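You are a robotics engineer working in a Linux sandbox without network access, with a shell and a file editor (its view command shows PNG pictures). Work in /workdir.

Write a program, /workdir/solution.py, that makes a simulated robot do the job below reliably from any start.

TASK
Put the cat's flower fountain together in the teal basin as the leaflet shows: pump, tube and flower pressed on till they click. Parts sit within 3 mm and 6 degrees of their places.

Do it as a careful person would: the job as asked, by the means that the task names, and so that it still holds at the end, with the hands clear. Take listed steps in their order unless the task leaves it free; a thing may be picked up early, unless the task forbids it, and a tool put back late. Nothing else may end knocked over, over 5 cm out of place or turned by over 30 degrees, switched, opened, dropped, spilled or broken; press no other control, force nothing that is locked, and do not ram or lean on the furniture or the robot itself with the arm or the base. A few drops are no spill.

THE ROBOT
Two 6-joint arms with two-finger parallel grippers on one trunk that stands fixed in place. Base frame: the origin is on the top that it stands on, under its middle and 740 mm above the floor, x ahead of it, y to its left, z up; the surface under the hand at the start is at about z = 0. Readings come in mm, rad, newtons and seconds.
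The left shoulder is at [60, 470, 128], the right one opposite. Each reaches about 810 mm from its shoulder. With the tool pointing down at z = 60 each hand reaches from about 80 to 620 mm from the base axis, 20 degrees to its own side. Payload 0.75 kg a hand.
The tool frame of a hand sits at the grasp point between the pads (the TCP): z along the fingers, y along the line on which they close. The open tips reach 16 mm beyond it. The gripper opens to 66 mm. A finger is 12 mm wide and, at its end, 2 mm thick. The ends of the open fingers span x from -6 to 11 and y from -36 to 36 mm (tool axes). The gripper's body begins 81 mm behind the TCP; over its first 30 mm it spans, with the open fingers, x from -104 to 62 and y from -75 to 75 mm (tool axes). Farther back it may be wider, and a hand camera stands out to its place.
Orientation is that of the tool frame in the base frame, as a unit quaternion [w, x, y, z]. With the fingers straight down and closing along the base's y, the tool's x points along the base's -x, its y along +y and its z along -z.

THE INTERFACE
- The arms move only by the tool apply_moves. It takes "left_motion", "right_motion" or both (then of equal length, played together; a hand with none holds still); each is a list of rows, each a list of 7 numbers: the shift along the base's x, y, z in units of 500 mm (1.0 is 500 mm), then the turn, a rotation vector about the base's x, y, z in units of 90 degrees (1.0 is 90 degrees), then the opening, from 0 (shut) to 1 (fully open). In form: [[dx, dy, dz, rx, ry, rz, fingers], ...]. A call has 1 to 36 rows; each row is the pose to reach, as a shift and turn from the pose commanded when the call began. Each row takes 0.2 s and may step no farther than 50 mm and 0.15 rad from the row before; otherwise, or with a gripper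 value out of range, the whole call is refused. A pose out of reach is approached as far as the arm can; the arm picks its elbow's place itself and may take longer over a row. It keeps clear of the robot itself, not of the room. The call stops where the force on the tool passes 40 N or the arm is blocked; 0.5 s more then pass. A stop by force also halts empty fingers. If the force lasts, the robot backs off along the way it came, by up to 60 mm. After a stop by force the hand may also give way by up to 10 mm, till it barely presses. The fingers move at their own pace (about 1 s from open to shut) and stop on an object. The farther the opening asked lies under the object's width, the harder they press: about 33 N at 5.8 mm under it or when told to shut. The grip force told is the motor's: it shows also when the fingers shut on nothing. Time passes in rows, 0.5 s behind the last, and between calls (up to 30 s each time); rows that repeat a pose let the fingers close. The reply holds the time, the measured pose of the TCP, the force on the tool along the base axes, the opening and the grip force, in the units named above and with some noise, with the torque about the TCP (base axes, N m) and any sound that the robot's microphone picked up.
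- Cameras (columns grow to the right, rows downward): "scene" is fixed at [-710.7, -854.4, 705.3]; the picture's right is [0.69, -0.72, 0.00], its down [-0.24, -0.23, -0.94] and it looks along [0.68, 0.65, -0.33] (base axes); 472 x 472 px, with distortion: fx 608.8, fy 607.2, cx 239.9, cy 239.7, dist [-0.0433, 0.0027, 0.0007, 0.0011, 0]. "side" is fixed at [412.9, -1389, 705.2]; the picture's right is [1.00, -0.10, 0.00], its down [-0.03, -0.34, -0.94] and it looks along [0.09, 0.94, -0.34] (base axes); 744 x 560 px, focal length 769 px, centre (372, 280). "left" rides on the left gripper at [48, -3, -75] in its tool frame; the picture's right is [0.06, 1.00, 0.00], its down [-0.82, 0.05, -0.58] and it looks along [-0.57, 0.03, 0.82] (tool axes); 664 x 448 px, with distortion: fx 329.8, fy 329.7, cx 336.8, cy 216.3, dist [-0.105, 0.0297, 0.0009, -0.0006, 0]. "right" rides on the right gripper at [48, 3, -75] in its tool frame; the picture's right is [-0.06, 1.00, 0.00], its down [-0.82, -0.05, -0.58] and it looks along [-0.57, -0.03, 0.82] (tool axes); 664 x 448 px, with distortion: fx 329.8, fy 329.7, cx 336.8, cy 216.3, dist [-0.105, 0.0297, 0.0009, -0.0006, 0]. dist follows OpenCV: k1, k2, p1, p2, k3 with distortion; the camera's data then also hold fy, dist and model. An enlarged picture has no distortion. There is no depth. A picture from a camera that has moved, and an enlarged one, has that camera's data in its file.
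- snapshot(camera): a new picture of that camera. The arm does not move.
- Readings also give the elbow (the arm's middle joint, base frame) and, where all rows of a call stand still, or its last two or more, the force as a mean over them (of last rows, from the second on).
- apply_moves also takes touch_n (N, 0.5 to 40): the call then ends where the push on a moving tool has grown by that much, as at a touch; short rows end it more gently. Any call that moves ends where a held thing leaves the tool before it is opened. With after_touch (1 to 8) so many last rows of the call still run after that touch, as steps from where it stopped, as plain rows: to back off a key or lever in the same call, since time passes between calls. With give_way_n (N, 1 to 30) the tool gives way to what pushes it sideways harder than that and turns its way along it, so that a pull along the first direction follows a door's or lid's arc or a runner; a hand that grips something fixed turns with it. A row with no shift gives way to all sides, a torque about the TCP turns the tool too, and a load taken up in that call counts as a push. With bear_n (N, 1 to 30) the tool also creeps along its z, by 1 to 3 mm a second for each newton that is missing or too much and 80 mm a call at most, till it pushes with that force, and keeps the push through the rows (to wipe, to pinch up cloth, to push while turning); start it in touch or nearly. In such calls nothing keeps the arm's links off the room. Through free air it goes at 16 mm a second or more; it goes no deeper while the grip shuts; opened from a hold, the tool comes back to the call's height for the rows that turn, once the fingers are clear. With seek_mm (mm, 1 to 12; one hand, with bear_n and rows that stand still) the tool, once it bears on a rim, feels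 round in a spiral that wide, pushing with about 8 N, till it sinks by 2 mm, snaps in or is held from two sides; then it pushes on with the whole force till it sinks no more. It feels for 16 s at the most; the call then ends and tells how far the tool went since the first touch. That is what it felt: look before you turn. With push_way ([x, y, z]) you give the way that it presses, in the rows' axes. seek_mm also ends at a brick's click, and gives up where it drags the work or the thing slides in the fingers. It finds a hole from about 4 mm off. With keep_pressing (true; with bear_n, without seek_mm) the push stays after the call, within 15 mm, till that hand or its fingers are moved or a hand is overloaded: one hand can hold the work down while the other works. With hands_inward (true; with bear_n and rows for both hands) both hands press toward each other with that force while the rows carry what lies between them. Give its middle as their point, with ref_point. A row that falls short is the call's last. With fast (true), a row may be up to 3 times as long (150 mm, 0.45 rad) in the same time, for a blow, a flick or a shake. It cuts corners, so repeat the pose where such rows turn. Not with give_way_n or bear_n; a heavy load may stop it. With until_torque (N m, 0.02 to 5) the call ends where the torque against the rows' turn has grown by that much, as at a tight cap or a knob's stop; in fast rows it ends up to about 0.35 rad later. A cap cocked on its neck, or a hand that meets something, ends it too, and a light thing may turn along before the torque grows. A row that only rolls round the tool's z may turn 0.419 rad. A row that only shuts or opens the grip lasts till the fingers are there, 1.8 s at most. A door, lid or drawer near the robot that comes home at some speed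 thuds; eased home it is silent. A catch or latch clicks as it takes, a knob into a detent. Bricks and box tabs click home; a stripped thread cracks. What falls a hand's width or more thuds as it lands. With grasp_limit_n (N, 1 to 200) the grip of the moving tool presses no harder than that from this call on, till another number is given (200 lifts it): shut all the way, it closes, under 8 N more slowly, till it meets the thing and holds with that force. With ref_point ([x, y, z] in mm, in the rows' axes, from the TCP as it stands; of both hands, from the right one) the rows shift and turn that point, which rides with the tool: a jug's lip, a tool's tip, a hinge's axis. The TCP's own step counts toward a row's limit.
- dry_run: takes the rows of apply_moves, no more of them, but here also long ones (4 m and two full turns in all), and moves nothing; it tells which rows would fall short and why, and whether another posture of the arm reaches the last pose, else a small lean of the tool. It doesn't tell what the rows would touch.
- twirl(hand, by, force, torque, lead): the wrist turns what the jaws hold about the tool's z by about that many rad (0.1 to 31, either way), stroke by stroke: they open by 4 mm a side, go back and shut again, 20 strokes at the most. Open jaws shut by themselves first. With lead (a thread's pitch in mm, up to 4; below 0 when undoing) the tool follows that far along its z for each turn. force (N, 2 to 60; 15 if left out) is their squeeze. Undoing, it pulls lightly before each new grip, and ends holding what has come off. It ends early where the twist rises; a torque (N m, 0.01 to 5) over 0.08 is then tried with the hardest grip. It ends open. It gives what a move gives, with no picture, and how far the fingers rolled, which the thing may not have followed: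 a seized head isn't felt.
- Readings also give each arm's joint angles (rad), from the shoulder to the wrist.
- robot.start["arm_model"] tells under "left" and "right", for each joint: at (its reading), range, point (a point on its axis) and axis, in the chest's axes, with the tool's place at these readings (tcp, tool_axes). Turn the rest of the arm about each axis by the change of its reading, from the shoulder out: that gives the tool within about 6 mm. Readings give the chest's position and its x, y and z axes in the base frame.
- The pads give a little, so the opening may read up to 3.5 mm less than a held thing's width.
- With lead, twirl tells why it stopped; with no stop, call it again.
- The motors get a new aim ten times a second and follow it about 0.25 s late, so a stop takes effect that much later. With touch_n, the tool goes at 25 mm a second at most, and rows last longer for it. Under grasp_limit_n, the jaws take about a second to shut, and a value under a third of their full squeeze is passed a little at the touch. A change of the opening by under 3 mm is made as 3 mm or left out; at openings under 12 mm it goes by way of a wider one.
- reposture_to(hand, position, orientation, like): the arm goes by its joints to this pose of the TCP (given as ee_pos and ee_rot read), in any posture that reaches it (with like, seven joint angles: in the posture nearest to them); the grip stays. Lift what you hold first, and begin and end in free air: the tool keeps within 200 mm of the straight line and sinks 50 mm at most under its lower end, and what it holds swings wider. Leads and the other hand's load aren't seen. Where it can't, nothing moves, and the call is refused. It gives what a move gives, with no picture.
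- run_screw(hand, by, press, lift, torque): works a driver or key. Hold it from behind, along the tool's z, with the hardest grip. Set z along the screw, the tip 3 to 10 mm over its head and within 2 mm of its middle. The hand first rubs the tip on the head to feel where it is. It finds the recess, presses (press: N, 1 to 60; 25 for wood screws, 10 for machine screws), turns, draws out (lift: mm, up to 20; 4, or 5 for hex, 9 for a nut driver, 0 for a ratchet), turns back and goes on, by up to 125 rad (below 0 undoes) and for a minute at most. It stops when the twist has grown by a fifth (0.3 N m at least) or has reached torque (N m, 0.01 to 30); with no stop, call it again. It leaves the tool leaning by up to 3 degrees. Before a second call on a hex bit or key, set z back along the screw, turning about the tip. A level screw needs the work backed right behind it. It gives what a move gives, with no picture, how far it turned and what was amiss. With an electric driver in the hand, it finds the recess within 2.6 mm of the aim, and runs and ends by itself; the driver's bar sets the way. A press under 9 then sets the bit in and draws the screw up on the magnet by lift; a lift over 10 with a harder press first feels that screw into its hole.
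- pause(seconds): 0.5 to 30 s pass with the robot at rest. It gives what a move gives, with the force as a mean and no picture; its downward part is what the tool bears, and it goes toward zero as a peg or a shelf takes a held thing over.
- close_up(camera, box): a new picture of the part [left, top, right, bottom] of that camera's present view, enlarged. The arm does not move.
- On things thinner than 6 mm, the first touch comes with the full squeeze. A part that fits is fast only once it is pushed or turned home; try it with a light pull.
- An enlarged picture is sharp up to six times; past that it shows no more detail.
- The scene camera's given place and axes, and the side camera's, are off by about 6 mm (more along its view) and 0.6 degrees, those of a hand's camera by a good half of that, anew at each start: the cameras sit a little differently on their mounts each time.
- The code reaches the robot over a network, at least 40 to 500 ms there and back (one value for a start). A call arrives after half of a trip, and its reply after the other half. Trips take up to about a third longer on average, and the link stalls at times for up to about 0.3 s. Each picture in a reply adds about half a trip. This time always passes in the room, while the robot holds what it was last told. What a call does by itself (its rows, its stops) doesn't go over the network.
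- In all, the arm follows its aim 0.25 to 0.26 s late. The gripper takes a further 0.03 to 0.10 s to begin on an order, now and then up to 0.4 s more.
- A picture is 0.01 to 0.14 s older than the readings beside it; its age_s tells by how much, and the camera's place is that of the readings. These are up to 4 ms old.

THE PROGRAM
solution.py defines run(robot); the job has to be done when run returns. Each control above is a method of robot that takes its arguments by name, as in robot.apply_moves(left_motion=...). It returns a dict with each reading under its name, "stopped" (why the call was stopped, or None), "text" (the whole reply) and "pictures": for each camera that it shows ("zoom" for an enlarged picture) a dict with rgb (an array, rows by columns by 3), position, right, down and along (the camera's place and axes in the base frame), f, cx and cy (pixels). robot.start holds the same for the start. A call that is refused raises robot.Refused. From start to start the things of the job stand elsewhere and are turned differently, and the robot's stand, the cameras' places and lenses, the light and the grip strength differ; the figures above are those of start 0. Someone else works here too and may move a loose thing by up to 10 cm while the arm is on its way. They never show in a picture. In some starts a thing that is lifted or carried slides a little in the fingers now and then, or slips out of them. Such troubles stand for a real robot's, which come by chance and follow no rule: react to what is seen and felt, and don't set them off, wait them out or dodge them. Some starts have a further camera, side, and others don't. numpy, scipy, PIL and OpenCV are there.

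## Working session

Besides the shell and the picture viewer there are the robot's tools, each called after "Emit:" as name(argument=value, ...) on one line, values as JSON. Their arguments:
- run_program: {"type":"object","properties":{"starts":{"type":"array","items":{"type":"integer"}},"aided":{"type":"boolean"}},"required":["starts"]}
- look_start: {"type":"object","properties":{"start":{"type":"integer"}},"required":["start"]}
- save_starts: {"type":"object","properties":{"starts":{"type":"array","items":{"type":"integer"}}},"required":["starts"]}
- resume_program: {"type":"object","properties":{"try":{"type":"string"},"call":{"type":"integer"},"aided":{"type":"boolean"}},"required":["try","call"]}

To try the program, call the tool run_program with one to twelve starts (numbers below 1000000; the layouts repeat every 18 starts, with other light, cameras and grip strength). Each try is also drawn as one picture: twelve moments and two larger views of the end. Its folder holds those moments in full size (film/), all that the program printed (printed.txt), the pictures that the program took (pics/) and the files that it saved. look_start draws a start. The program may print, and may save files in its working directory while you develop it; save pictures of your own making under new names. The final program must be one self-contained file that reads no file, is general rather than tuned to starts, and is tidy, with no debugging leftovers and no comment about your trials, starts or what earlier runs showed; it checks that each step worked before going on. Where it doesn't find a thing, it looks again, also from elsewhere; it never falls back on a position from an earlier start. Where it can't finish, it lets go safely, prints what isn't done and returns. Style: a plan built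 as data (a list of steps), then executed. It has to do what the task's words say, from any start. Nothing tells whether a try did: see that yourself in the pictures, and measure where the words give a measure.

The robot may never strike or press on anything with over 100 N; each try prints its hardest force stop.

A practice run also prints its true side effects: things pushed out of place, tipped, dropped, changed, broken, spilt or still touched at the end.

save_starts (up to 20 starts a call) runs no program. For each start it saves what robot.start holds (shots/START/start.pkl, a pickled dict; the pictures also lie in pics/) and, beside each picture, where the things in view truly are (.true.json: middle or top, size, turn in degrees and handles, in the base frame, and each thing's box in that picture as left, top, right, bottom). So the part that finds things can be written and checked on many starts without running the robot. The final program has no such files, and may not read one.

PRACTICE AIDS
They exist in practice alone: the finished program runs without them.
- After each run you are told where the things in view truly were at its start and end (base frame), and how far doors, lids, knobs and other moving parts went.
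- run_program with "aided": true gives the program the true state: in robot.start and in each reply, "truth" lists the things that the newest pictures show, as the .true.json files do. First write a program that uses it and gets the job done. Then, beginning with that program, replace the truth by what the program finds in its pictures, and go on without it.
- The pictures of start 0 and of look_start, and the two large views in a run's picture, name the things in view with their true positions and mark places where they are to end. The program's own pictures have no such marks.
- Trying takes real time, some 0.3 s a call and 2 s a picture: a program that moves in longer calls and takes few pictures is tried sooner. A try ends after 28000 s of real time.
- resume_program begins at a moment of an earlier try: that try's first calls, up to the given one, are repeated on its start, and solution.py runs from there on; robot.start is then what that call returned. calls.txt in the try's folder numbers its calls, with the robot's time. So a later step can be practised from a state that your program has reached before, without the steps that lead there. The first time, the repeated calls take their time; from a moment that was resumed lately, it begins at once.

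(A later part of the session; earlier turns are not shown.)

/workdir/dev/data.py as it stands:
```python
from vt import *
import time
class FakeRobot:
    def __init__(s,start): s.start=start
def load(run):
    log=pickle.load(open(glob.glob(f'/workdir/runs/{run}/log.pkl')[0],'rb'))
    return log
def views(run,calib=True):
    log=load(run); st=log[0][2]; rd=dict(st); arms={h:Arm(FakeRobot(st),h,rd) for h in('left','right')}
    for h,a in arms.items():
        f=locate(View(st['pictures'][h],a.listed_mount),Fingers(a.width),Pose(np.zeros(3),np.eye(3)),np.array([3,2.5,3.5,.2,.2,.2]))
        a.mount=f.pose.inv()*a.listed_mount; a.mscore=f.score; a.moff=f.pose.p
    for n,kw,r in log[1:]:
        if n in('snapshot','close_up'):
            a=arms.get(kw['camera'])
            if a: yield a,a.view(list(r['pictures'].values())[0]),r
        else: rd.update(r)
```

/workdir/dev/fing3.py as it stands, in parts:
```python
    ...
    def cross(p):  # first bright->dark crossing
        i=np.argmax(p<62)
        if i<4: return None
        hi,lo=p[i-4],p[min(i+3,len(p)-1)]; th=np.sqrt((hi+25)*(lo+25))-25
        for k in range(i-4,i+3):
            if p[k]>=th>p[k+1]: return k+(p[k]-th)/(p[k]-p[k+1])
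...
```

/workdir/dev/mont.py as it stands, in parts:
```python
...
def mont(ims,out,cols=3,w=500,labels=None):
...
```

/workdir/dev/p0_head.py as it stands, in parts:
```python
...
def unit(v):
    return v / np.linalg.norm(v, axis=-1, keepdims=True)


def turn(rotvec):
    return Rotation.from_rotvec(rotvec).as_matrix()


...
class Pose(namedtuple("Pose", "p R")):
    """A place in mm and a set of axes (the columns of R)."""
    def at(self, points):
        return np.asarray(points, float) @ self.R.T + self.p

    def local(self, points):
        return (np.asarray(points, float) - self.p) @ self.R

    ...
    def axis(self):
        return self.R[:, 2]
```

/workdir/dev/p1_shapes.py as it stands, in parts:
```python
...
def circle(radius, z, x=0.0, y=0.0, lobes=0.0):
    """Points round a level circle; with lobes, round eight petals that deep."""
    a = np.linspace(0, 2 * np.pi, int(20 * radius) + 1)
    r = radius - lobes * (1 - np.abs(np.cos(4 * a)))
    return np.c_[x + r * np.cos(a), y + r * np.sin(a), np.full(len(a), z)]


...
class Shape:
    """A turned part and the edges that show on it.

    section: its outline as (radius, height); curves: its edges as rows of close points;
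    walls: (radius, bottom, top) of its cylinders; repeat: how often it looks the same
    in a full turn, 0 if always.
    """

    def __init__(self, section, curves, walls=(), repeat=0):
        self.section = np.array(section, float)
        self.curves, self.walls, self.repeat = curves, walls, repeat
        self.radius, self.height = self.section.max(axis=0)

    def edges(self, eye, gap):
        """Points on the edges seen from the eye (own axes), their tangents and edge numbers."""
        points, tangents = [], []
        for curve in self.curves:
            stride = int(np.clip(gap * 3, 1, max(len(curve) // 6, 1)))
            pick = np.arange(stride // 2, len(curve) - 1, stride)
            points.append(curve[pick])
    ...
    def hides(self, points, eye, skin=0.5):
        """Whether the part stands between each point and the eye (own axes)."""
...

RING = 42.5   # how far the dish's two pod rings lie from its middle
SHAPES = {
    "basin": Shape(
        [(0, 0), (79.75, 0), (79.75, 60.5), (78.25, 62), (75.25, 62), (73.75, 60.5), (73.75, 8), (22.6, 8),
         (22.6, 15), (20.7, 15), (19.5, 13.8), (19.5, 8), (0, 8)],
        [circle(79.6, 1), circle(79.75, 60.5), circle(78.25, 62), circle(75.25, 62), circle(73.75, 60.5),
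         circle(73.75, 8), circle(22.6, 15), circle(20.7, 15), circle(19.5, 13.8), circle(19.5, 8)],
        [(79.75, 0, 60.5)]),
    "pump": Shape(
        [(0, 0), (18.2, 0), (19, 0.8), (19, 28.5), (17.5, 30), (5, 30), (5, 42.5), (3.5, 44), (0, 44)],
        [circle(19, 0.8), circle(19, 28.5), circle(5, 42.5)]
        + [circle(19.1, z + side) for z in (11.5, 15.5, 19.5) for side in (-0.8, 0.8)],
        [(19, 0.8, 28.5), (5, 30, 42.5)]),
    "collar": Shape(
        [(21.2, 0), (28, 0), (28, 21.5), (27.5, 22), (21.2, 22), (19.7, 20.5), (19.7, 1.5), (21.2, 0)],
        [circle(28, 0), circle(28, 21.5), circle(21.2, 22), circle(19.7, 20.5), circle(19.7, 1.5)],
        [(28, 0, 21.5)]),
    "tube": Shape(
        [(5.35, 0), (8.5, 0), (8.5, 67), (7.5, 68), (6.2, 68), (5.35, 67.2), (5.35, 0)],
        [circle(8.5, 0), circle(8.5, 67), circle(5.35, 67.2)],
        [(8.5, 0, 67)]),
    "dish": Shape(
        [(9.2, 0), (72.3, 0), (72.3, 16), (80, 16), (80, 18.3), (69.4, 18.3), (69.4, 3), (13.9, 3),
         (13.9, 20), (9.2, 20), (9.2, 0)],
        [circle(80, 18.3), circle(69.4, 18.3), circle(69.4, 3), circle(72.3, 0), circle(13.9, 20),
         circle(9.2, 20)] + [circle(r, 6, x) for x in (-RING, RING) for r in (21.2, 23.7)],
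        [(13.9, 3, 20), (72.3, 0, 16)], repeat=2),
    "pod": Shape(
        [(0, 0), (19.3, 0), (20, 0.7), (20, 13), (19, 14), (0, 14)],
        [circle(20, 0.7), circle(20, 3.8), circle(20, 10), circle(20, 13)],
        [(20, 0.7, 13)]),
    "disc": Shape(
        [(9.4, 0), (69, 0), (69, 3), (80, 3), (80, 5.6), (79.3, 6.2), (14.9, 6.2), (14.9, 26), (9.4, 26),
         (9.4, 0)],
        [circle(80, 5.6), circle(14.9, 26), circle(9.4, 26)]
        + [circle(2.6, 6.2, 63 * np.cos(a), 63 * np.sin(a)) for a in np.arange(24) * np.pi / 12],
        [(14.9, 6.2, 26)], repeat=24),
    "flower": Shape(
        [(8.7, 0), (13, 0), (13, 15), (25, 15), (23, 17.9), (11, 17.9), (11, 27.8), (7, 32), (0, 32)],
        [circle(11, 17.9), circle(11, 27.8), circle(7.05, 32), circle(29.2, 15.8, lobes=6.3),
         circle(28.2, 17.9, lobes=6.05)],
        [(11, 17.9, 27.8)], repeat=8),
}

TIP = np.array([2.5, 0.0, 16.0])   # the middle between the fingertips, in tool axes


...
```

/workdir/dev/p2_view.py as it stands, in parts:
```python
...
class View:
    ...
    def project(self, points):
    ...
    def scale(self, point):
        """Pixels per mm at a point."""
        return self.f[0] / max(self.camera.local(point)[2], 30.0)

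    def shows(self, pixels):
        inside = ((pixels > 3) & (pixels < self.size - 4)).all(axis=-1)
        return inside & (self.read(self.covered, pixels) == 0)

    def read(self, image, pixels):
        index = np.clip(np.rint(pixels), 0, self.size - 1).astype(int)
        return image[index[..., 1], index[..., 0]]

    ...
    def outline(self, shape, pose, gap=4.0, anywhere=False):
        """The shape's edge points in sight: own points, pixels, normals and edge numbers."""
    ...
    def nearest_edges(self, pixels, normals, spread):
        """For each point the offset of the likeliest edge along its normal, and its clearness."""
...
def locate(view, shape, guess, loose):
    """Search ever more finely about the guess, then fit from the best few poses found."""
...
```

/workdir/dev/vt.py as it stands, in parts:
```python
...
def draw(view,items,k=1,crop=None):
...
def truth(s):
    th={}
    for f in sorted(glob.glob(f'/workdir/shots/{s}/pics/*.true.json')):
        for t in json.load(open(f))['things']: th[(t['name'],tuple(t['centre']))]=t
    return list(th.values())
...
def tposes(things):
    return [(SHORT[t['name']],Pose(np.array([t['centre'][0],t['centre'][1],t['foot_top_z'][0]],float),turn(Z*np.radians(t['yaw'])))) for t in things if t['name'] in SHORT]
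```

View /tmp/m.png

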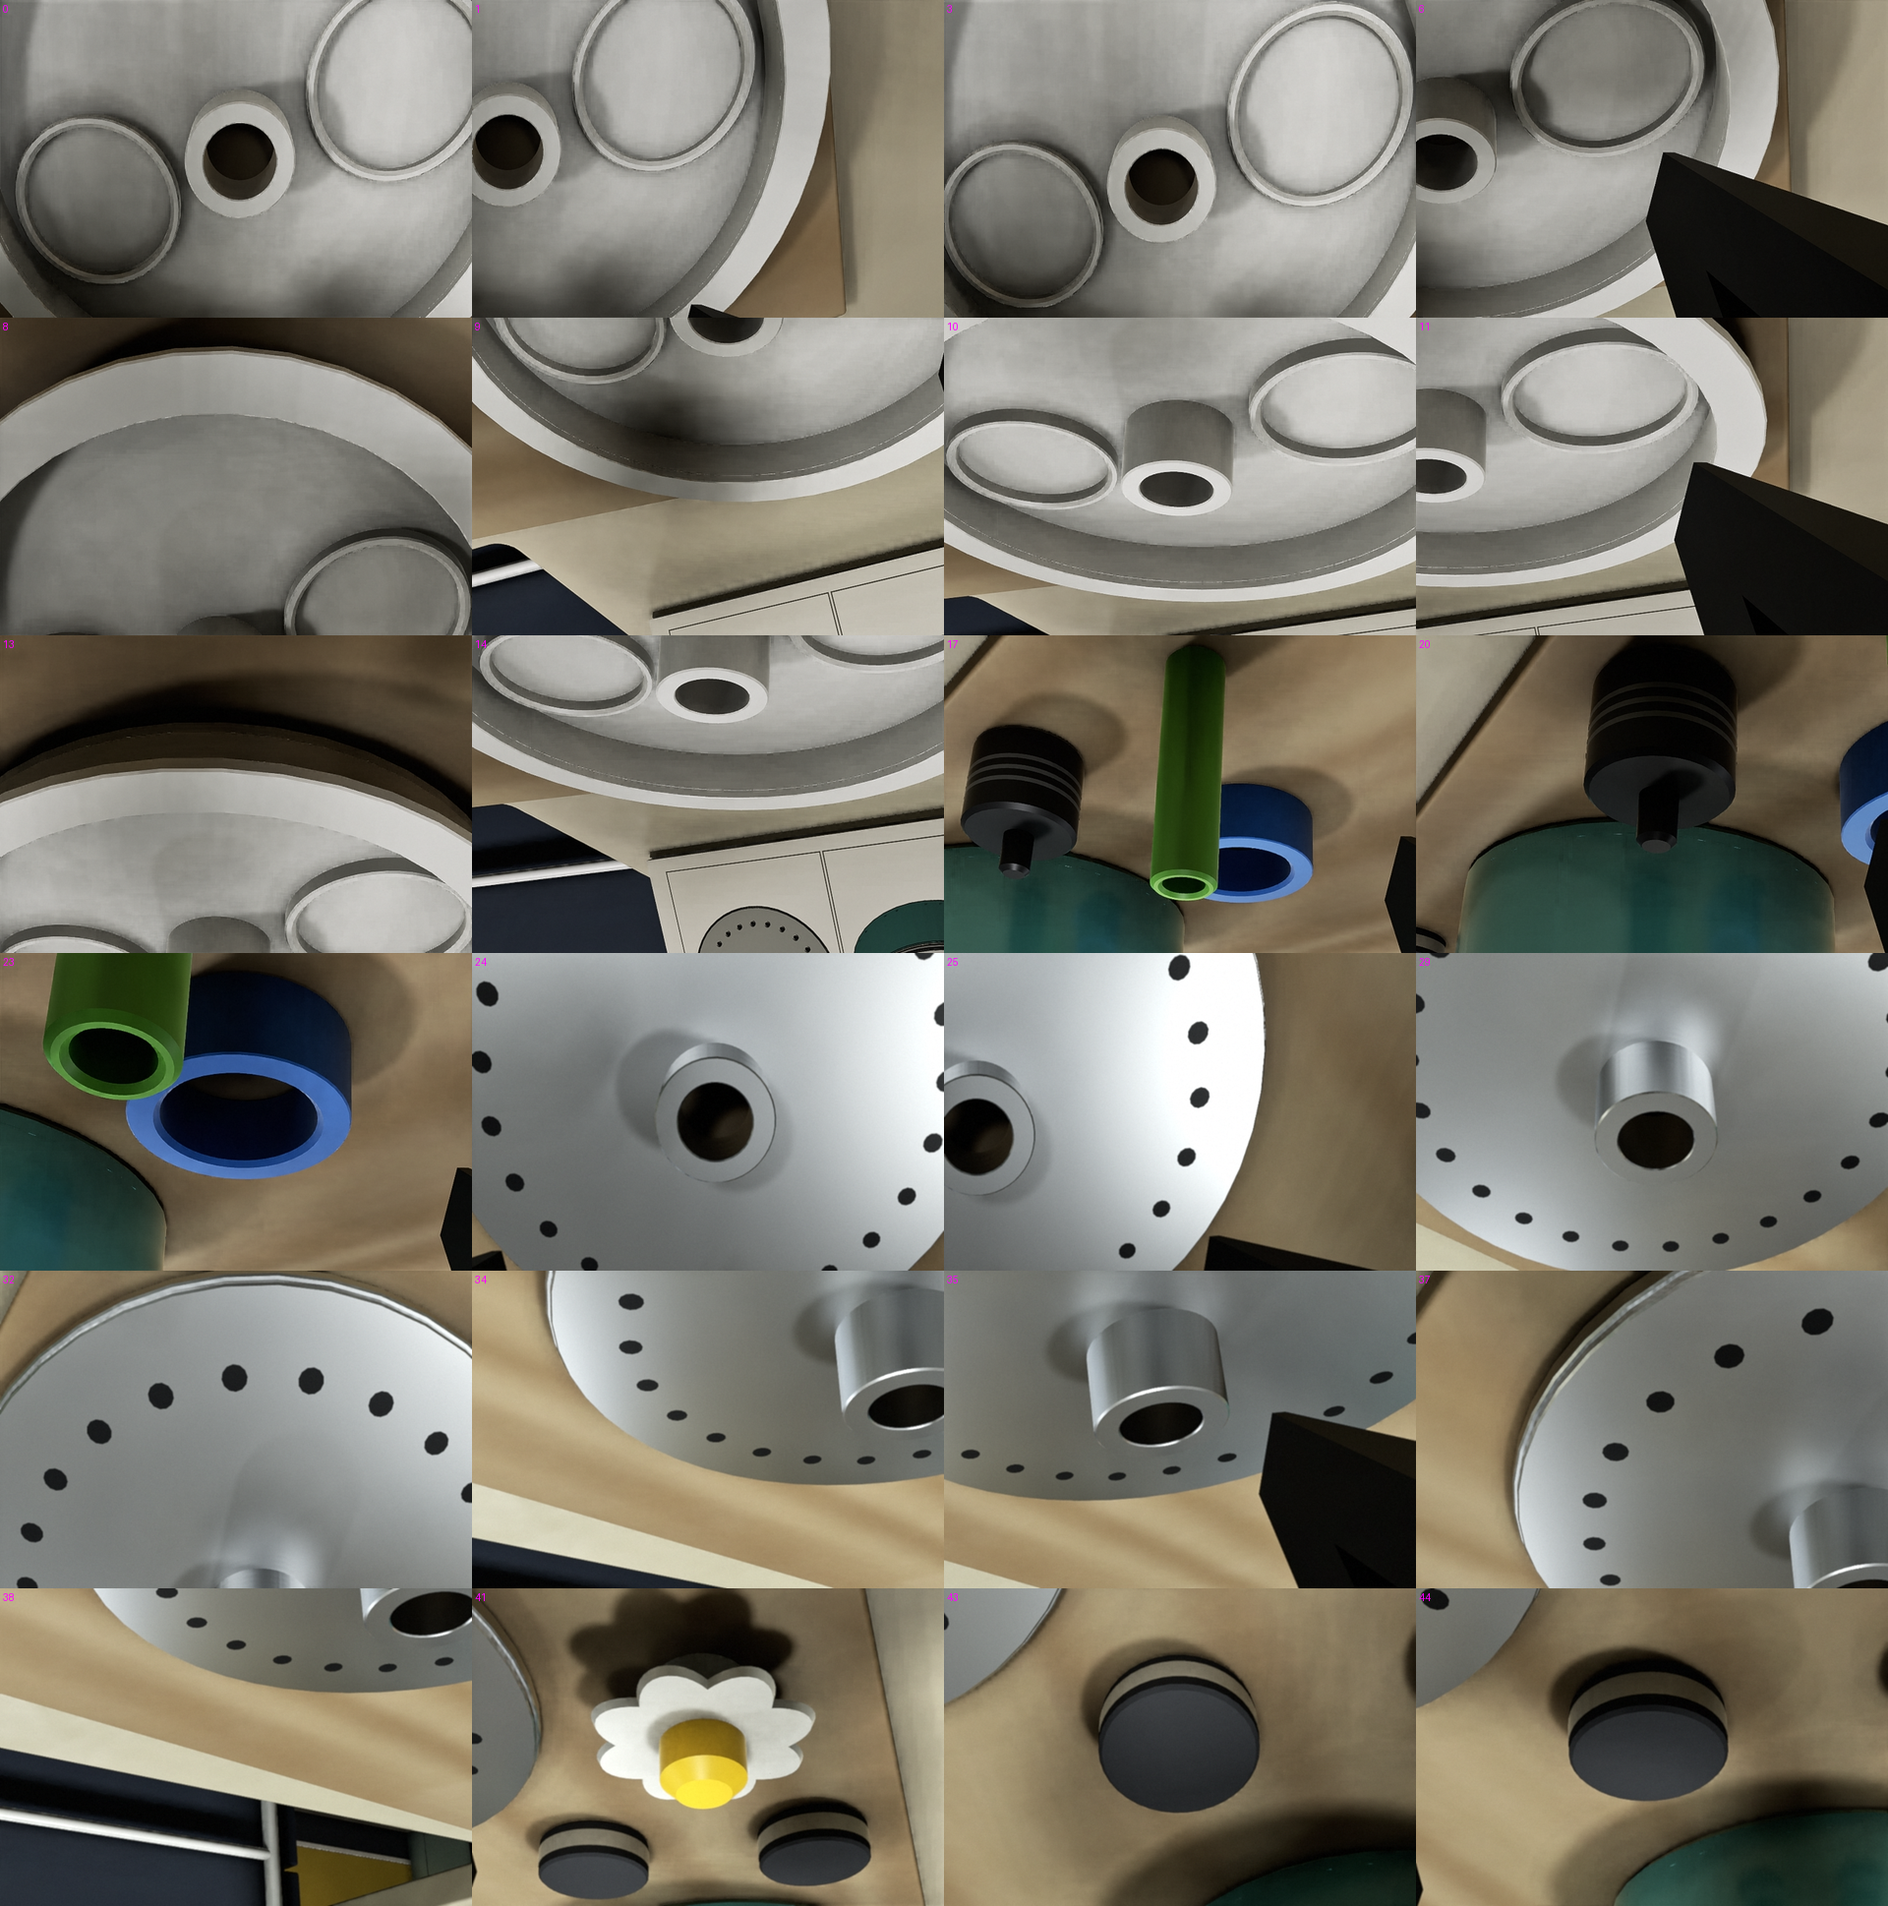

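```bash
cd /workdir/dev && cat > b3.py <<'E'
from data import *
def bundle(groups,poses,circ,section,fixed=(),spans=(1.0,.8,.6,.5,.4,.3,.25,.2,.2),tilt=None):
    # circ rows: r,z,centre distance,count ; lobes optional
    extra=[c[3:] for c in circ]; circ=np.array([c[:3] for c in circ],float); c0=circ.copy(); n=len(circ)
    def mk():
        cur=[];idx=[];cen=[]
        for i,((r,z,d),e) in enumerate(zip(circ,extra)):
            for a in np.arange(e[0])*2*np.pi/e[0]:
                cur.append(circle(r,z,d*np.cos(a),d*np.sin(a),*e[1:])); idx.append(i); cen.append((np.cos(a),np.sin(a),0))
        return Shape(section(circ[:,:2]),cur),np.array(idx),np.array(cen)
    for span in spans:
        sh,idx,cen=mk(); A=[];B=[];W=[];K=[];G=6*len(groups)
        for gi,(vs,pose) in enumerate(zip(groups,poses)):
            for v in vs:
                own,px,nr,num=v.outline(sh,pose,gap=6)
                if len(own)<3: continue
                sc=v.scale(pose.p); off,cl=v.nearest_edges(px,nr,max(span*sc,.9)); k=idx[num]
                arm=own@pose.R.T; I=np.arange(len(own))
                g=np.stack([((v.project(arm+pose.p+.01*e)-px)*nr).sum(1)/.01 for e in np.eye(3)],1)
                a=np.zeros((len(own),G+3*n)); a[:,6*gi:6*gi+6]=np.c_[g,np.cross(arm,g)]
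                rad=unit((own-cen[num]*circ[k,2:])*[1,1,0])@pose.R.T
                a[I,G+3*k]=(g*rad).sum(1); a[I,G+3*k+1]=g@pose.axis; a[I,G+3*k+2]=(g*(cen[num]@pose.R.T)).sum(1)*(circ[k,2]>0)
                A.append(a/sc);B.append(off/sc);W.append(cl);K.append(k)
        A=np.vstack(A);B=np.concatenate(B);W=np.concatenate(W);K=np.concatenate(K)
        pri=np.r_[np.tile([1e-4]*3+[1,1,10],len(groups)),np.full(3*n,.5)]
        for i,j in fixed: pri[G+3*i+j]=1e6
        back=np.r_[np.zeros(G),(c0-circ).ravel()]; x=np.zeros(A.shape[1])
        for _ in range(6):
            w=W/(1+((B-A@x)/(0.8*span))**2)**2
            x=np.linalg.solve(A.T@(A*w[:,None])+np.diag(pri),A.T@(w*B)+pri*back)
        poses=[Pose(p.p+x[6*i:6*i+3],turn(x[6*i+3:6*i+6])@p.R) for i,p in enumerate(poses)]
        circ=circ+x[G:].reshape(-1,3)
    print('; '.join(f'{circ[i][:2+(circ[i][2]>0)]} '+('%.2f'%np.mean((W*np.exp(-.5*(B/.25)**2))[K==i]) if (K==i).any() else '-') for i in range(n)))
    print('    ',[(p.p.round(1).tolist(),np.degrees(p.axis[:2]).round(1).tolist()) for p in poses])
    return poses,mk()[0]
vs=[v for a,v,r in views('008_start4')]; GR={}; i=0
for n in ('dish','tube','pump','collar','disc','flower','pod'):
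    k=6 if n in('dish','disc') else 2; GR[n]=[vs[i+k*j:i+k*j+k] for j in range(3)]; i+=3*k
T=dict(tposes(truth(4))); T['disc']=Pose(np.array([293,-242,8.]),turn(Z*np.radians(-98)))
M={'dish':([(79.75,18,0,1),(69.5,18,0,1),(69.5,3,0,1),(13.9,20,0,1),(9.2,20,0,1),(13.9,3,0,1),(79.75,15,0,1),(72.3,0,0,1),(23.7,6,42.5,2),(22,6,42.5,2),(21,5,42.5,2),(21,3,42.5,2),(23.7,3,42.5,2)],
     lambda c:[(9.2,0),c[7],(c[7][0],c[6][1]),c[6],c[0],c[1],c[2],c[5],c[3],c[4],(9.2,0)],[(0,0),(3,1)]),
   'disc':([(79.75,5.4,0,1),(79,6.2,0,1),(79.75,3.5,0,1),(14.9,6.2,0,1),(14.9,25.5,0,1),(9.4,25.7,0,1),(2.6,6.2,63,24)],lambda c:[(9.4,0),(69,0),(69,c[2][1]),c[2],c[0],c[1],c[3],c[4],c[5],(9.4,0)],[(0,0),(4,1)]),
   'tube':([(8.5,1,0,1),(8.5,67,0,1),(7.5,68,0,1),(6.3,68,0,1),(5.35,67,0,1)],lambda c:[(5.35,0),c[0],c[1],c[2],c[3],c[4],(5.35,0)],[(1,0),(2,1)]),
   'pump':([(19,.8,0,1),(19,28.5,0,1),(17.5,30,0,1),(5,30,0,1),(5,42.5,0,1),(3.5,44,0,1)]+[(19.1,z+s,0,1) for z in(11.5,15.5,19.5) for s in(-.8,.8)],lambda c:[(0,0),c[0],c[1],c[2],c[3],c[4],c[5],(0,44)],[(1,0),(5,1)]),
   'collar':([(28,.5,0,1),(28,21.3,0,1),(27.3,22,0,1),(21.2,22,0,1),(19.7,20.5,0,1),(19.7,1.5,0,1)],lambda c:[(21,0),c[0],c[1],c[2],c[3],c[4],c[5],(21,0)],[(1,0),(2,1)]),
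   'pod':([(20,.7,0,1),(20,3.8,0,1),(20,10,0,1),(20,13,0,1),(19,14,0,1)],lambda c:[(0,0),c[0],c[3],c[4],(0,14)],[(3,0),(4,1)]),
   'flower':([(11,17.9,0,1),(11,27.8,0,1),(7.05,32,0,1),(29.2,15.8,0,1,6.3),(28.2,17.9,0,1,6.05),(13,0,0,1)],lambda c:[(8.7,0),c[5],(13,15),(25,15),(23,c[0][1]),c[0],c[1],c[2],(0,32)],[(1,0),(2,1)])}
ims=[]
for n in sys.argv[1:]:
    ps=[]
    for G in GR[n]:
        g=T[n]; f=locate(G[0],SHAPES[n],g,np.array([8,8,6,1.5,1.5,3])); ps.append(f.pose)
    print(n,end=' '); ps,sh=bundle([G[1:] for G in GR[n]],ps,*M[n])
    ims+=[draw(GR[n][i][j],[(sh,ps[i])],1) for i,j in (((1,2),(2,1),(2,4)) if len(GR[n][0])>2 else ((0,1),(1,1),(2,1)))]
mont(ims,'/tmp/m.png',3,664)
E
python3 b3.py tube pump collar pod && cp /tmp/m.png /tmp/m1.png && python3 b3.py dish disc flower
```

```text
tube [8.51 0.9 ] 0.83; [ 8.5  66.97] 0.90; [ 7.49 68.  ] 0.84; [ 6.42 68.01] 0.94; [ 5.39 66.96] 0.99
     [([231.3, 226.8, 7.4], [0.2, -1.9]), ([231.4, 226.9, 4.6], [0.5, -1.8]), ([230.0, 225.6, 2.5], [0.9, -1.7])]
pump [18.89  0.73] 0.64; [19.   28.38] 0.72; [17.52 29.93] 0.69; [ 5.02 29.93] 0.40; [ 5.19 42.57] 0.77; [ 3.55 44.  ] 0.86; [19.11 10.81] 0.86; [19.12 12.33] 0.88; [19.1 14.8] 0.80; [19.12 16.33] 0.83; [19.06 18.75] 0.84; [19.11 20.34] 0.87
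     [([217.1, 153.2, -1.3], [-3.0, -1.5]), ([213.9, 154.7, 3.4], [0.3, -1.8]), ([212.6, 152.5, 1.1], [0.8, -1.6])]
collar [28.    0.37] 0.76; [28.   21.57] 0.90; [27.59 22.  ] 0.83; [21.25 21.96] 0.89; [19.7  20.47] 0.99; [19.85  1.01] 0.74
     [([295.3, 168.5, 6.8], [0.2, -1.9]), ([295.3, 168.0, 3.9], [0.5, -1.6]), ([293.8, 165.6, 1.7], [1.1, -1.3])]
pod [20.02  1.  ] 0.38; [20.31  3.89] 0.67; [20.08 10.02] 0.85; [20.   12.87] 0.95; [19.04 14.  ] 0.87
     [([257.4, -127.4, 8.1], [1.5, 0.6]), ([258.5, -127.2, 6.2], [1.0, 0.2]), ([259.5, -126.9, 5.0], [1.2, 0.3])]
dish [79.75 18.63] 0.94; [69.21 18.57] 0.91; [69.31  3.25] 0.84; [14. 20.] 0.81; [ 9.18 20.08] 0.95; [13.97  3.37] 0.82; [79.78 16.41] 0.93; [72.14  0.69] 0.95; [23.31  6.93 42.85] 0.79; [21.82  5.86 41.92] 0.57; [20.97  6.09 42.7 ] 0.63; [20.7   3.34 42.93] 0.68; [23.38  3.4  42.94] 0.60
     [([398.2, 282.7, 7.6], [0.9, -1.6]), ([398.4, 282.3, 4.4], [1.1, -1.2]), ([398.1, 280.1, 1.6], [1.4, -0.6])]
disc [79.75  5.16] 0.25; [79.38  5.77] 0.42; [79.66  3.6 ] 0.53; [15.27  5.89] 0.30; [15.21 25.5 ] 0.25; [ 9.03 25.67] 0.60; [ 2.54  6.02 62.69] 0.50
     [([287.8, -233.4, 21.3], [0.5, -2.6]), ([285.3, -231.4, 9.3], [-1.2, -0.4]), ([294.8, -241.6, 4.5], [1.2, -0.1])]
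flower [11.11 17.71] 0.78; [11.   27.74] 0.91; [ 7.1 32. ] 0.80; [29.35 15.72] 0.74; [28.31 17.86] 0.91; [13.13 -0.1 ] 0.54
     [([183.5, -189.6, 6.7], [0.9, 0.2]), ([184.3, -189.0, 5.4], [0.9, 0.3]), ([185.4, -188.3, 4.1], [1.0, 0.2])]
```

View /tmp/m.png

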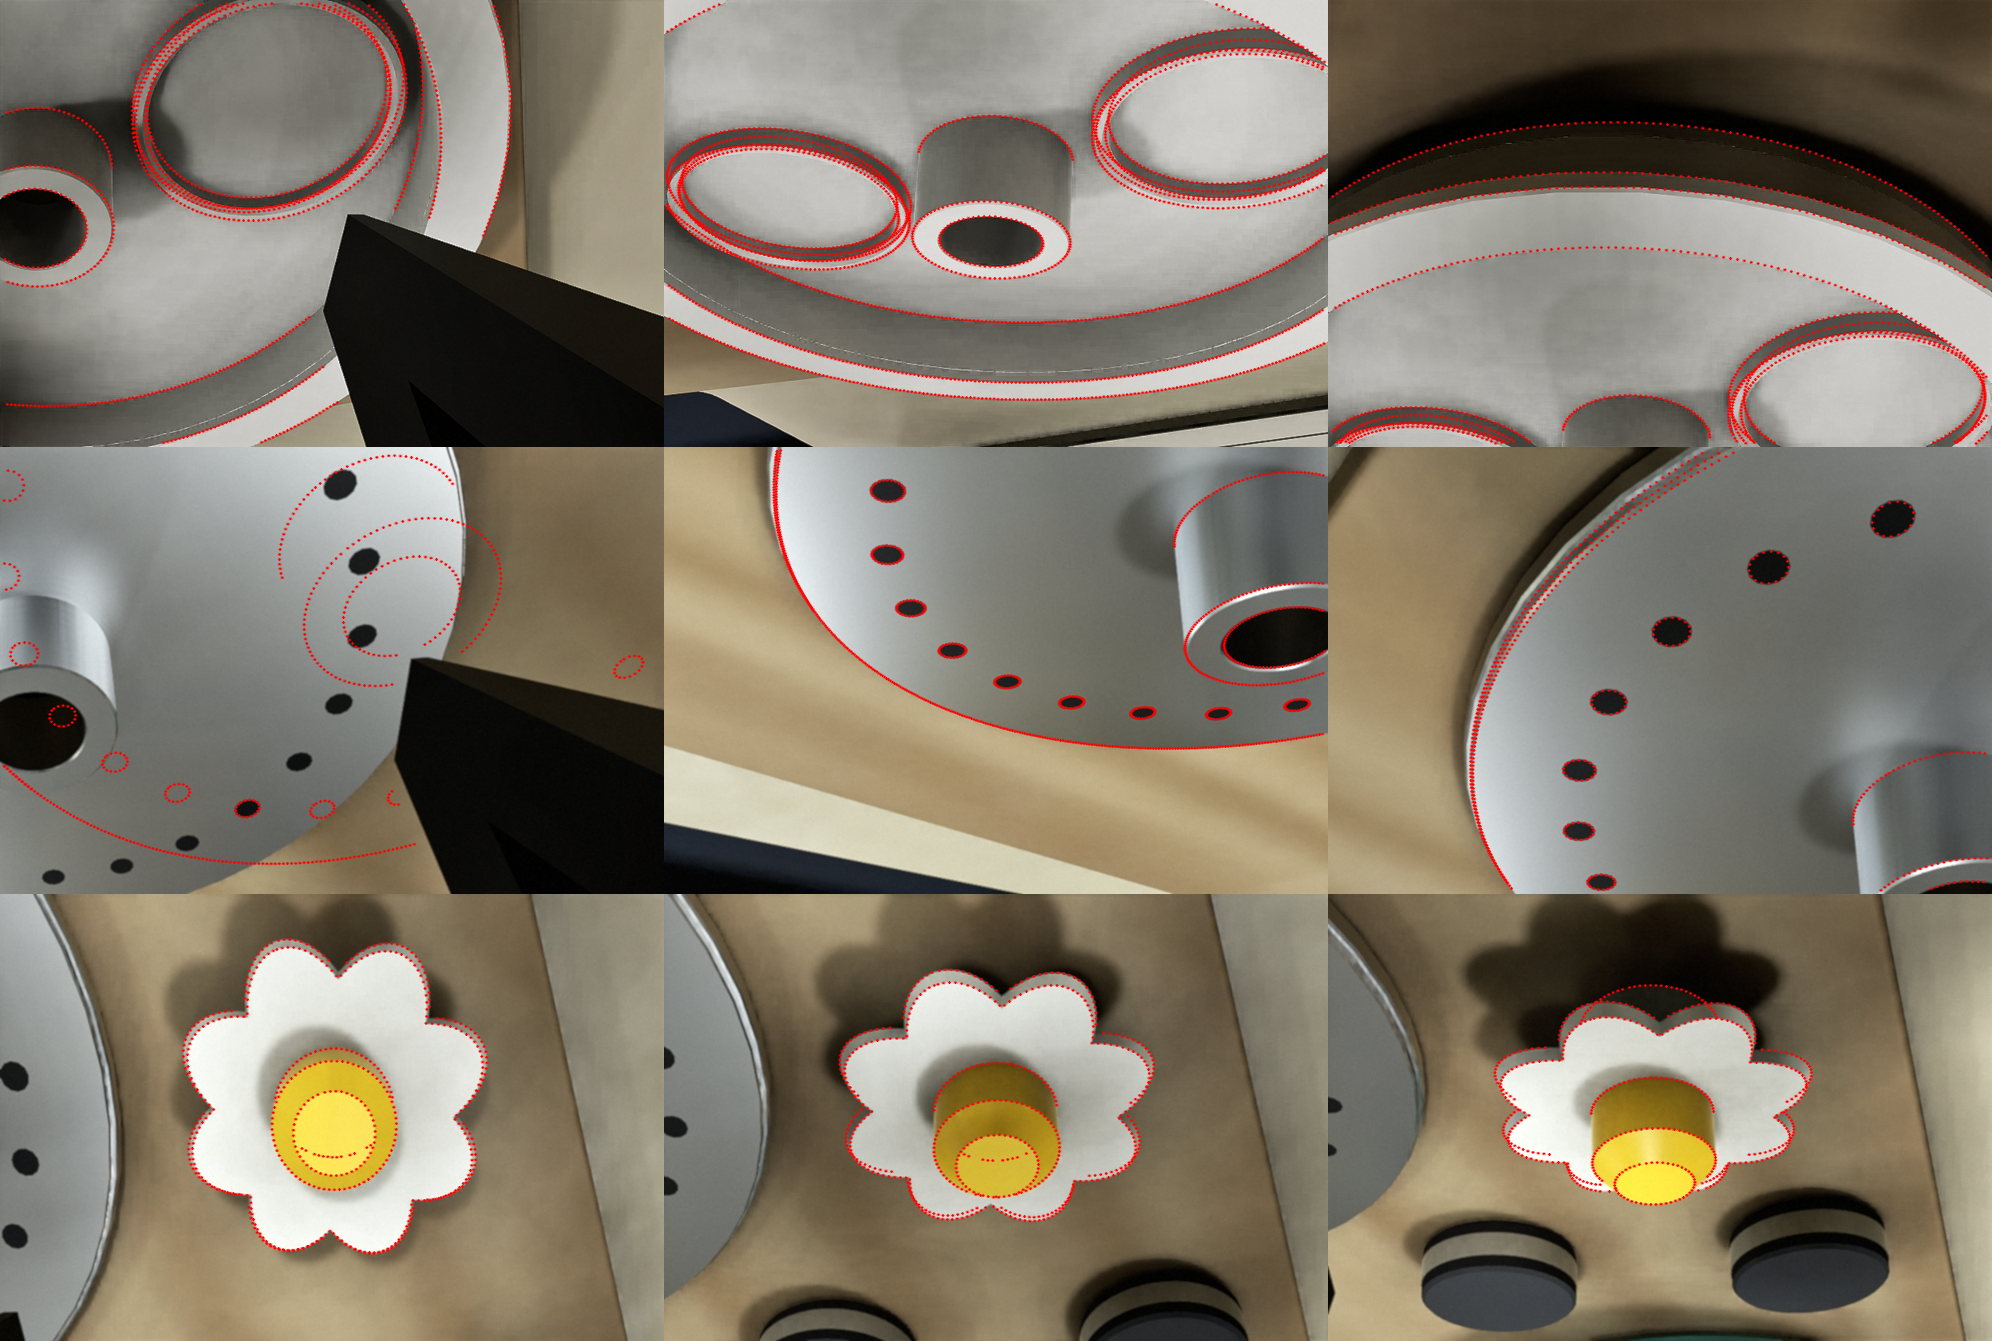

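```bash
cd /workdir/dev && python3 - <<'E'
s=open('b3.py').read()
s=s.replace("(23.7,6,42.5,2),(22,6,42.5,2),(21,5,42.5,2),(21,3,42.5,2),(23.7,3,42.5,2)","(23.3,6.8,43,2),(21.8,6.8,43,2),(20.8,5.8,43,2),(20.8,3.3,43,2),(23.3,3.3,43,2)")
s=s.replace("g=T[n]; f=","g=T[n] if n!='disc' or G is GR[n][2] else dict(tposes(truth(4)))[n]; f=").replace("pri=np.r_[np.tile([1e-4]*3+[1,1,10]","pri=np.r_[np.tile([1e-4]*3+[1,1,1]")
open('b3.py','w').write(s)
E
python3 b3.py dish disc
```

```text
dish [79.75 18.65] 0.94; [69.21 18.59] 0.91; [69.29  3.28] 0.84; [14. 20.] 0.81; [ 9.17 20.08] 0.96; [13.98  3.39] 0.82; [79.79 16.42] 0.93; [72.15  0.69] 0.95; [23.33  6.95 42.86] 0.78; [21.7   7.37 42.93] 0.68; [20.68  6.32 42.91] 0.82; [20.69  3.36 42.92] 0.68; [23.39  3.43 42.94] 0.60
     [([398.2, 282.7, 7.7], [0.9, -1.6]), ([398.4, 282.3, 4.4], [1.1, -1.2]), ([398.1, 280.1, 1.6], [1.4, -0.7])]
disc [79.75  5.31] 0.83; [79.44  5.93] 0.85; [79.16  3.1 ] 0.66; [15.17  5.95] 0.68; [14.98 25.5 ] 0.56; [ 9.27 25.7 ] 0.85; [ 2.55  6.19 62.7 ] 0.97
     [([337.9, -265.1, 5.8], [1.1, -0.2]), ([339.3, -264.9, 4.6], [1.1, -0.1]), ([294.9, -241.5, 4.2], [1.2, -0.1])]
```

View /tmp/m.png

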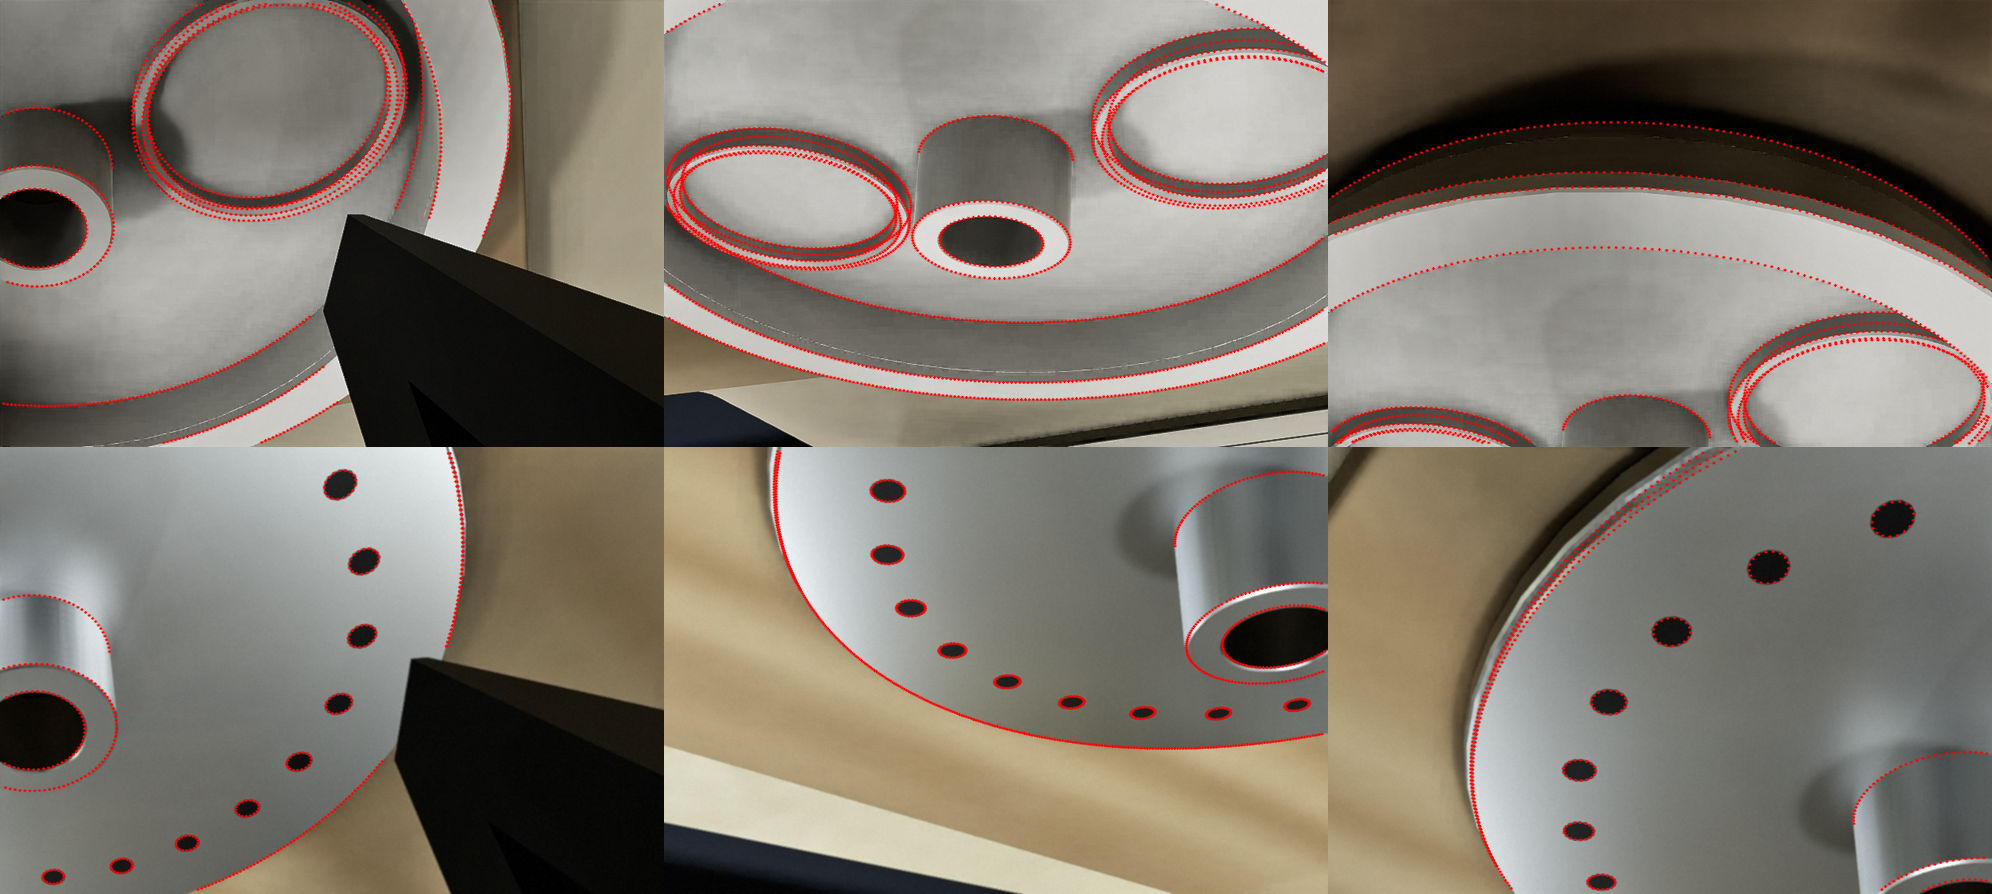

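```bash
cd /workdir/dev && python3 - <<'E'
s=open('p1_shapes.py').read()
a=s.index('    "pump": Shape('); b=s.index('TIP = np.array')
s=s[:a]+'''    "pump": Shape(
        [(0, 0), (18.2, 0), (19, 0.8), (19, 28.5), (17.5, 30), (5, 30), (5, 42.5), (3.5, 44), (0, 44)],
        [circle(19, 0.8), circle(19, 28.5), circle(17.5, 30), circle(5, 42.5), circle(3.5, 44)]
        + [circle(19.1, z + side) for z in (11.6, 15.6, 19.6) for side in (-0.8, 0.8)],
        [(19, 0.8, 28.5), (5, 30, 42.5)]),
    "collar": Shape(
        [(21.2, 0), (28, 0), (28, 21.5), (27.5, 22), (21.2, 22), (19.7, 20.5), (19.7, 1.2), (21.2, 0)],
        [circle(28, 0.4), circle(27.8, 21.8), circle(21.2, 22), circle(19.7, 20.5), circle(19.7, 1.2)],
        [(28, 0, 21.5)]),
    "tube": Shape(
        [(5.4, 0), (7.5, 0), (8.5, 1), (8.5, 67), (7.5, 68), (6.4, 68), (5.4, 67), (5.4, 0)],
        [circle(8.5, 1), circle(8.5, 67), circle(7.5, 68), circle(6.4, 68), circle(5.4, 67)],
        [(8.5, 1, 67)]),
    "dish": Shape(
        [(9.2, 0), (72.2, 0), (72.2, 16), (79.75, 16), (79.75, 18.3), (69.2, 18.3), (69.2, 3), (14, 3),
         (14, 19.7), (9.2, 19.7), (9.2, 0)],
        [circle(79.75, 18.3), circle(79.75, 16), circle(69.2, 18.3), circle(69.2, 3), circle(72.2, 0.3),
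         circle(14, 3), circle(14, 19.7), circle(9.2, 19.7)],
        [(14, 3, 19.7), (72.2, 0, 16)],
        [circle(r, z, x) for x in (-RING, RING) for r, z in ((20.7, 6), (23.35, 6.8))], repeat=2),
    "pod": Shape(
        [(0, 0), (19, 0), (20, 1), (20, 13), (19, 14), (0, 14)],
        [circle(20, 1), circle(20.1, 4), circle(20.1, 10), circle(20, 13), circle(19, 14)],
        [(20, 1, 13)]),
    "disc": Shape(
        [(9.3, 0), (69, 0), (69, 3), (79.75, 3), (79.75, 5.4), (79.2, 6), (15, 6), (15, 25.7), (9.3, 25.7),
         (9.3, 0)],
        [circle(79.7, 5.6), circle(15, 6), circle(15, 25.7), circle(9.3, 25.7)],
        [(15, 6, 25.7)],
        [circle(2.55, 6.2, 62.7 * np.cos(a), 62.7 * np.sin(a)) for a in np.arange(24) * np.pi / 12], repeat=24),
    "flower": Shape(
        [(8.7, 0), (13, 0), (13, 15.7), (25, 15.7), (23, 17.8), (11, 17.8), (11, 27.8), (7, 32), (0, 32)],
        [circle(11, 17.8), circle(11, 27.8), circle(7.05, 32)],
        [(11, 17.8, 27.8)],
        [circle(29.3, 15.8, lobes=6.3), circle(28.3, 17.9, lobes=6.05)], repeat=8),
}

'''+s[b:]
s=s.replace('RING = 42.5 ','RING = 43.0 ')
s=s.replace('''    section: its outline as (radius, height); curves: its edges as rows of close points;
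    walls: (radius, bottom, top) of its cylinders; repeat: how often it looks the same
    in a full turn, 0 if always.
    """

    def __init__(self, section, curves, walls=(), repeat=0):
        self.section = np.array(section, float)
        self.curves, self.walls, self.repeat = curves, walls, repeat
''','''    section: its outline as (radius, height); circles: its edges round the axis, as rows of
    close points; walls: (radius, bottom, top) of its cylinders; marks: its other edges;
    repeat: how often these look the same in a full turn.
    """

    def __init__(self, section, circles, walls, marks=(), repeat=0):
        self.section = np.array(section, float)
        self.curves, self.walls, self.repeat = [*circles, *marks], walls, repeat
        self.plain = Shape(section, circles, walls) if marks else self
''')
open('p1_shapes.py','w').write(s)
E
cat > t3.py <<'E'
from data import *
SW={'basin':[(77,62),(50,8),(79.75,40)],'pump':[(12,30)],'collar':[(24.5,22),(28,11)],'tube':[(8.5,50),(8.5,25)],'dish':[(74.5,18.3),(45,3)],'pod':[(10,14)],'disc':[(40,6),(72,6)],'flower':[(4,32),(18,17.8)]}
R={}
for s in (1,2,3,4,5,6,7,9,12,16):
    T=tposes(truth(s))
    for k,(a,v,r) in enumerate(views(f'006_start{s}')):
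        if k not in (1,4): continue
        med=np.median(v.tone[:150].reshape(-1,3),0)/100
        for n,g in T:
            if n!='basin' and np.sign(g.p[1]-T[0][1].p[1])!=np.sign(a.shoulder[1]): continue
            f=locate(v,SHAPES[n],g,np.array([14,14,6,3,3,3]))
            row=[f.score,f.seen,*(f.pose.p-g.p)]
            for rr,z in SW[n]+[(SHAPES[n].radius+10,0)]:
                P=circle(rr,z)[::7]; ok=~SHAPES[n].hides(P,f.pose.local(v.camera.p),2.5); px=v.project(f.pose.at(P[ok])); px=px[v.shows(px)]
                c=np.median(v.read(v.tone,px),0)/100 if len(px) else np.full(3,np.nan)
                row+=[c[1]-c[0],c[2]-c[1],c.mean()-med.mean()]
            R.setdefault(n,[]).append(row)
        R.setdefault('med',[]).append([med[1]-med[0],med[2]-med[1],med.mean()])
for n,r in R.items():
    r=np.array(r); print(n); print(' min',np.nanmin(r,0)); print(' med',np.nanmedian(r,0)); print(' max',np.nanmax(r,0))
E
python3 t3.py
```

```text
basin
 min [  0.55 747.98 -14.27 -11.41 -18.87   0.25  -0.11  -0.22   0.33  -0.1   -0.61   0.14  -0.2   -1.01  -0.25  -0.39  -1.02]
 med [   0.65 1641.93    0.76    3.31   -6.87    0.3    -0.06   -0.05    0.48   -0.05   -0.45    0.3    -0.15   -0.65   -0.14   -0.27   -0.76]
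 max [   0.76 2151.48   21.17   21.28    8.45    0.4    -0.      0.08    0.58    0.     -0.02    0.36   -0.08    0.13   -0.09   -0.21   -0.25]
collar
 min [  0.57 623.1   -9.68  -8.61  -8.06   0.46   0.3   -0.72   0.04   0.02  -1.52  -0.19  -0.27  -0.87]
 med [  0.72 656.76   2.75   8.79  -2.37   0.53   0.48  -0.51   0.11   0.16  -1.25  -0.15  -0.21  -0.62]
 max [  0.78 679.85  19.02  20.56   4.82   0.6    0.53  -0.31   0.15   0.19  -0.88  -0.12  -0.14  -0.38]
dish
 min [   0.67 1739.25  -12.92   -2.54   -6.41   -0.04   -0.07    0.15   -0.05   -0.07    0.15   -0.2    -0.29   -0.53]
 med [   0.83 1991.18    0.45    6.01    0.32   -0.01   -0.03    0.26   -0.02   -0.03    0.23   -0.15   -0.25   -0.36]
 max [   0.86 2267.44   21.62   18.13    7.55    0.01    0.01    0.42    0.      0.01    0.37   -0.1    -0.19   -0.21]
pump
 min [  0.56 404.46 -10.77 -18.36 -12.18  -0.05  -0.05  -0.81  -0.18  -0.28  -0.62]
 med [  0.7  787.9    4.46   5.43  -4.72   0.    -0.03  -0.63  -0.14  -0.25  -0.43]
 max [  0.76 834.55  19.42  24.22  -2.74   0.04   0.04  -0.52  -0.12  -0.18  -0.12]
tube
 min [  0.41 184.02 -10.19 -16.11  -7.03  -0.09  -0.82  -0.8   -0.13  -0.8   -0.89  -0.21  -0.43  -0.48]
 med [  0.65 254.76   1.72   5.71  -3.52   0.16  -0.68  -0.63   0.12  -0.64  -0.8   -0.14  -0.27  -0.43]
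 max [  0.77 269.77  21.13  22.43   3.57   0.23  -0.21  -0.34   0.2   -0.19  -0.42  -0.03  -0.17  -0.15]
med
 min [-0.12 -0.21  5.01]
 med [-0.07 -0.14  5.28]
 max [-0.04 -0.08  5.48]
pod
 min [  0.75 392.19 -12.1  -13.54 -12.53  -0.07  -0.09  -0.91  -0.18  -0.3   -0.28]
 med [  0.81 472.95  -0.78  -1.62  -2.63  -0.03   0.    -0.75  -0.12  -0.25  -0.12]
 max [  0.86 504.41   8.21  17.35   4.04   0.04   0.06  -0.53  -0.1   -0.15  -0.01]
disc
 min [   0.68 1121.35  -16.83  -14.63  -11.33   -0.05   -0.06   -0.12   -0.05   -0.07   -0.1    -0.17   -0.27   -0.1 ]
 med [   0.75 1277.17    0.73    2.84   -3.66   -0.02   -0.03    0.01   -0.01   -0.03    0.08   -0.12   -0.25   -0.05]
 max [   0.84 1359.1    21.5    18.63   -0.21    0.03    0.      0.13    0.02    0.      0.16   -0.09   -0.18   -0.03]
flower
 min [  0.8  429.83 -15.17 -11.5  -11.78  -0.12  -0.8    0.02  -0.04  -0.06   0.2   -0.17  -0.28  -0.27]
 med [  0.83 529.61  -1.13  -1.81  -4.13  -0.05  -0.55   0.12  -0.01  -0.03   0.29  -0.14  -0.23  -0.23]
 max [  0.88 572.54  13.28  17.36  -0.9    0.    -0.33   0.26   0.01   0.     0.39  -0.08  -0.17  -0.15]
```

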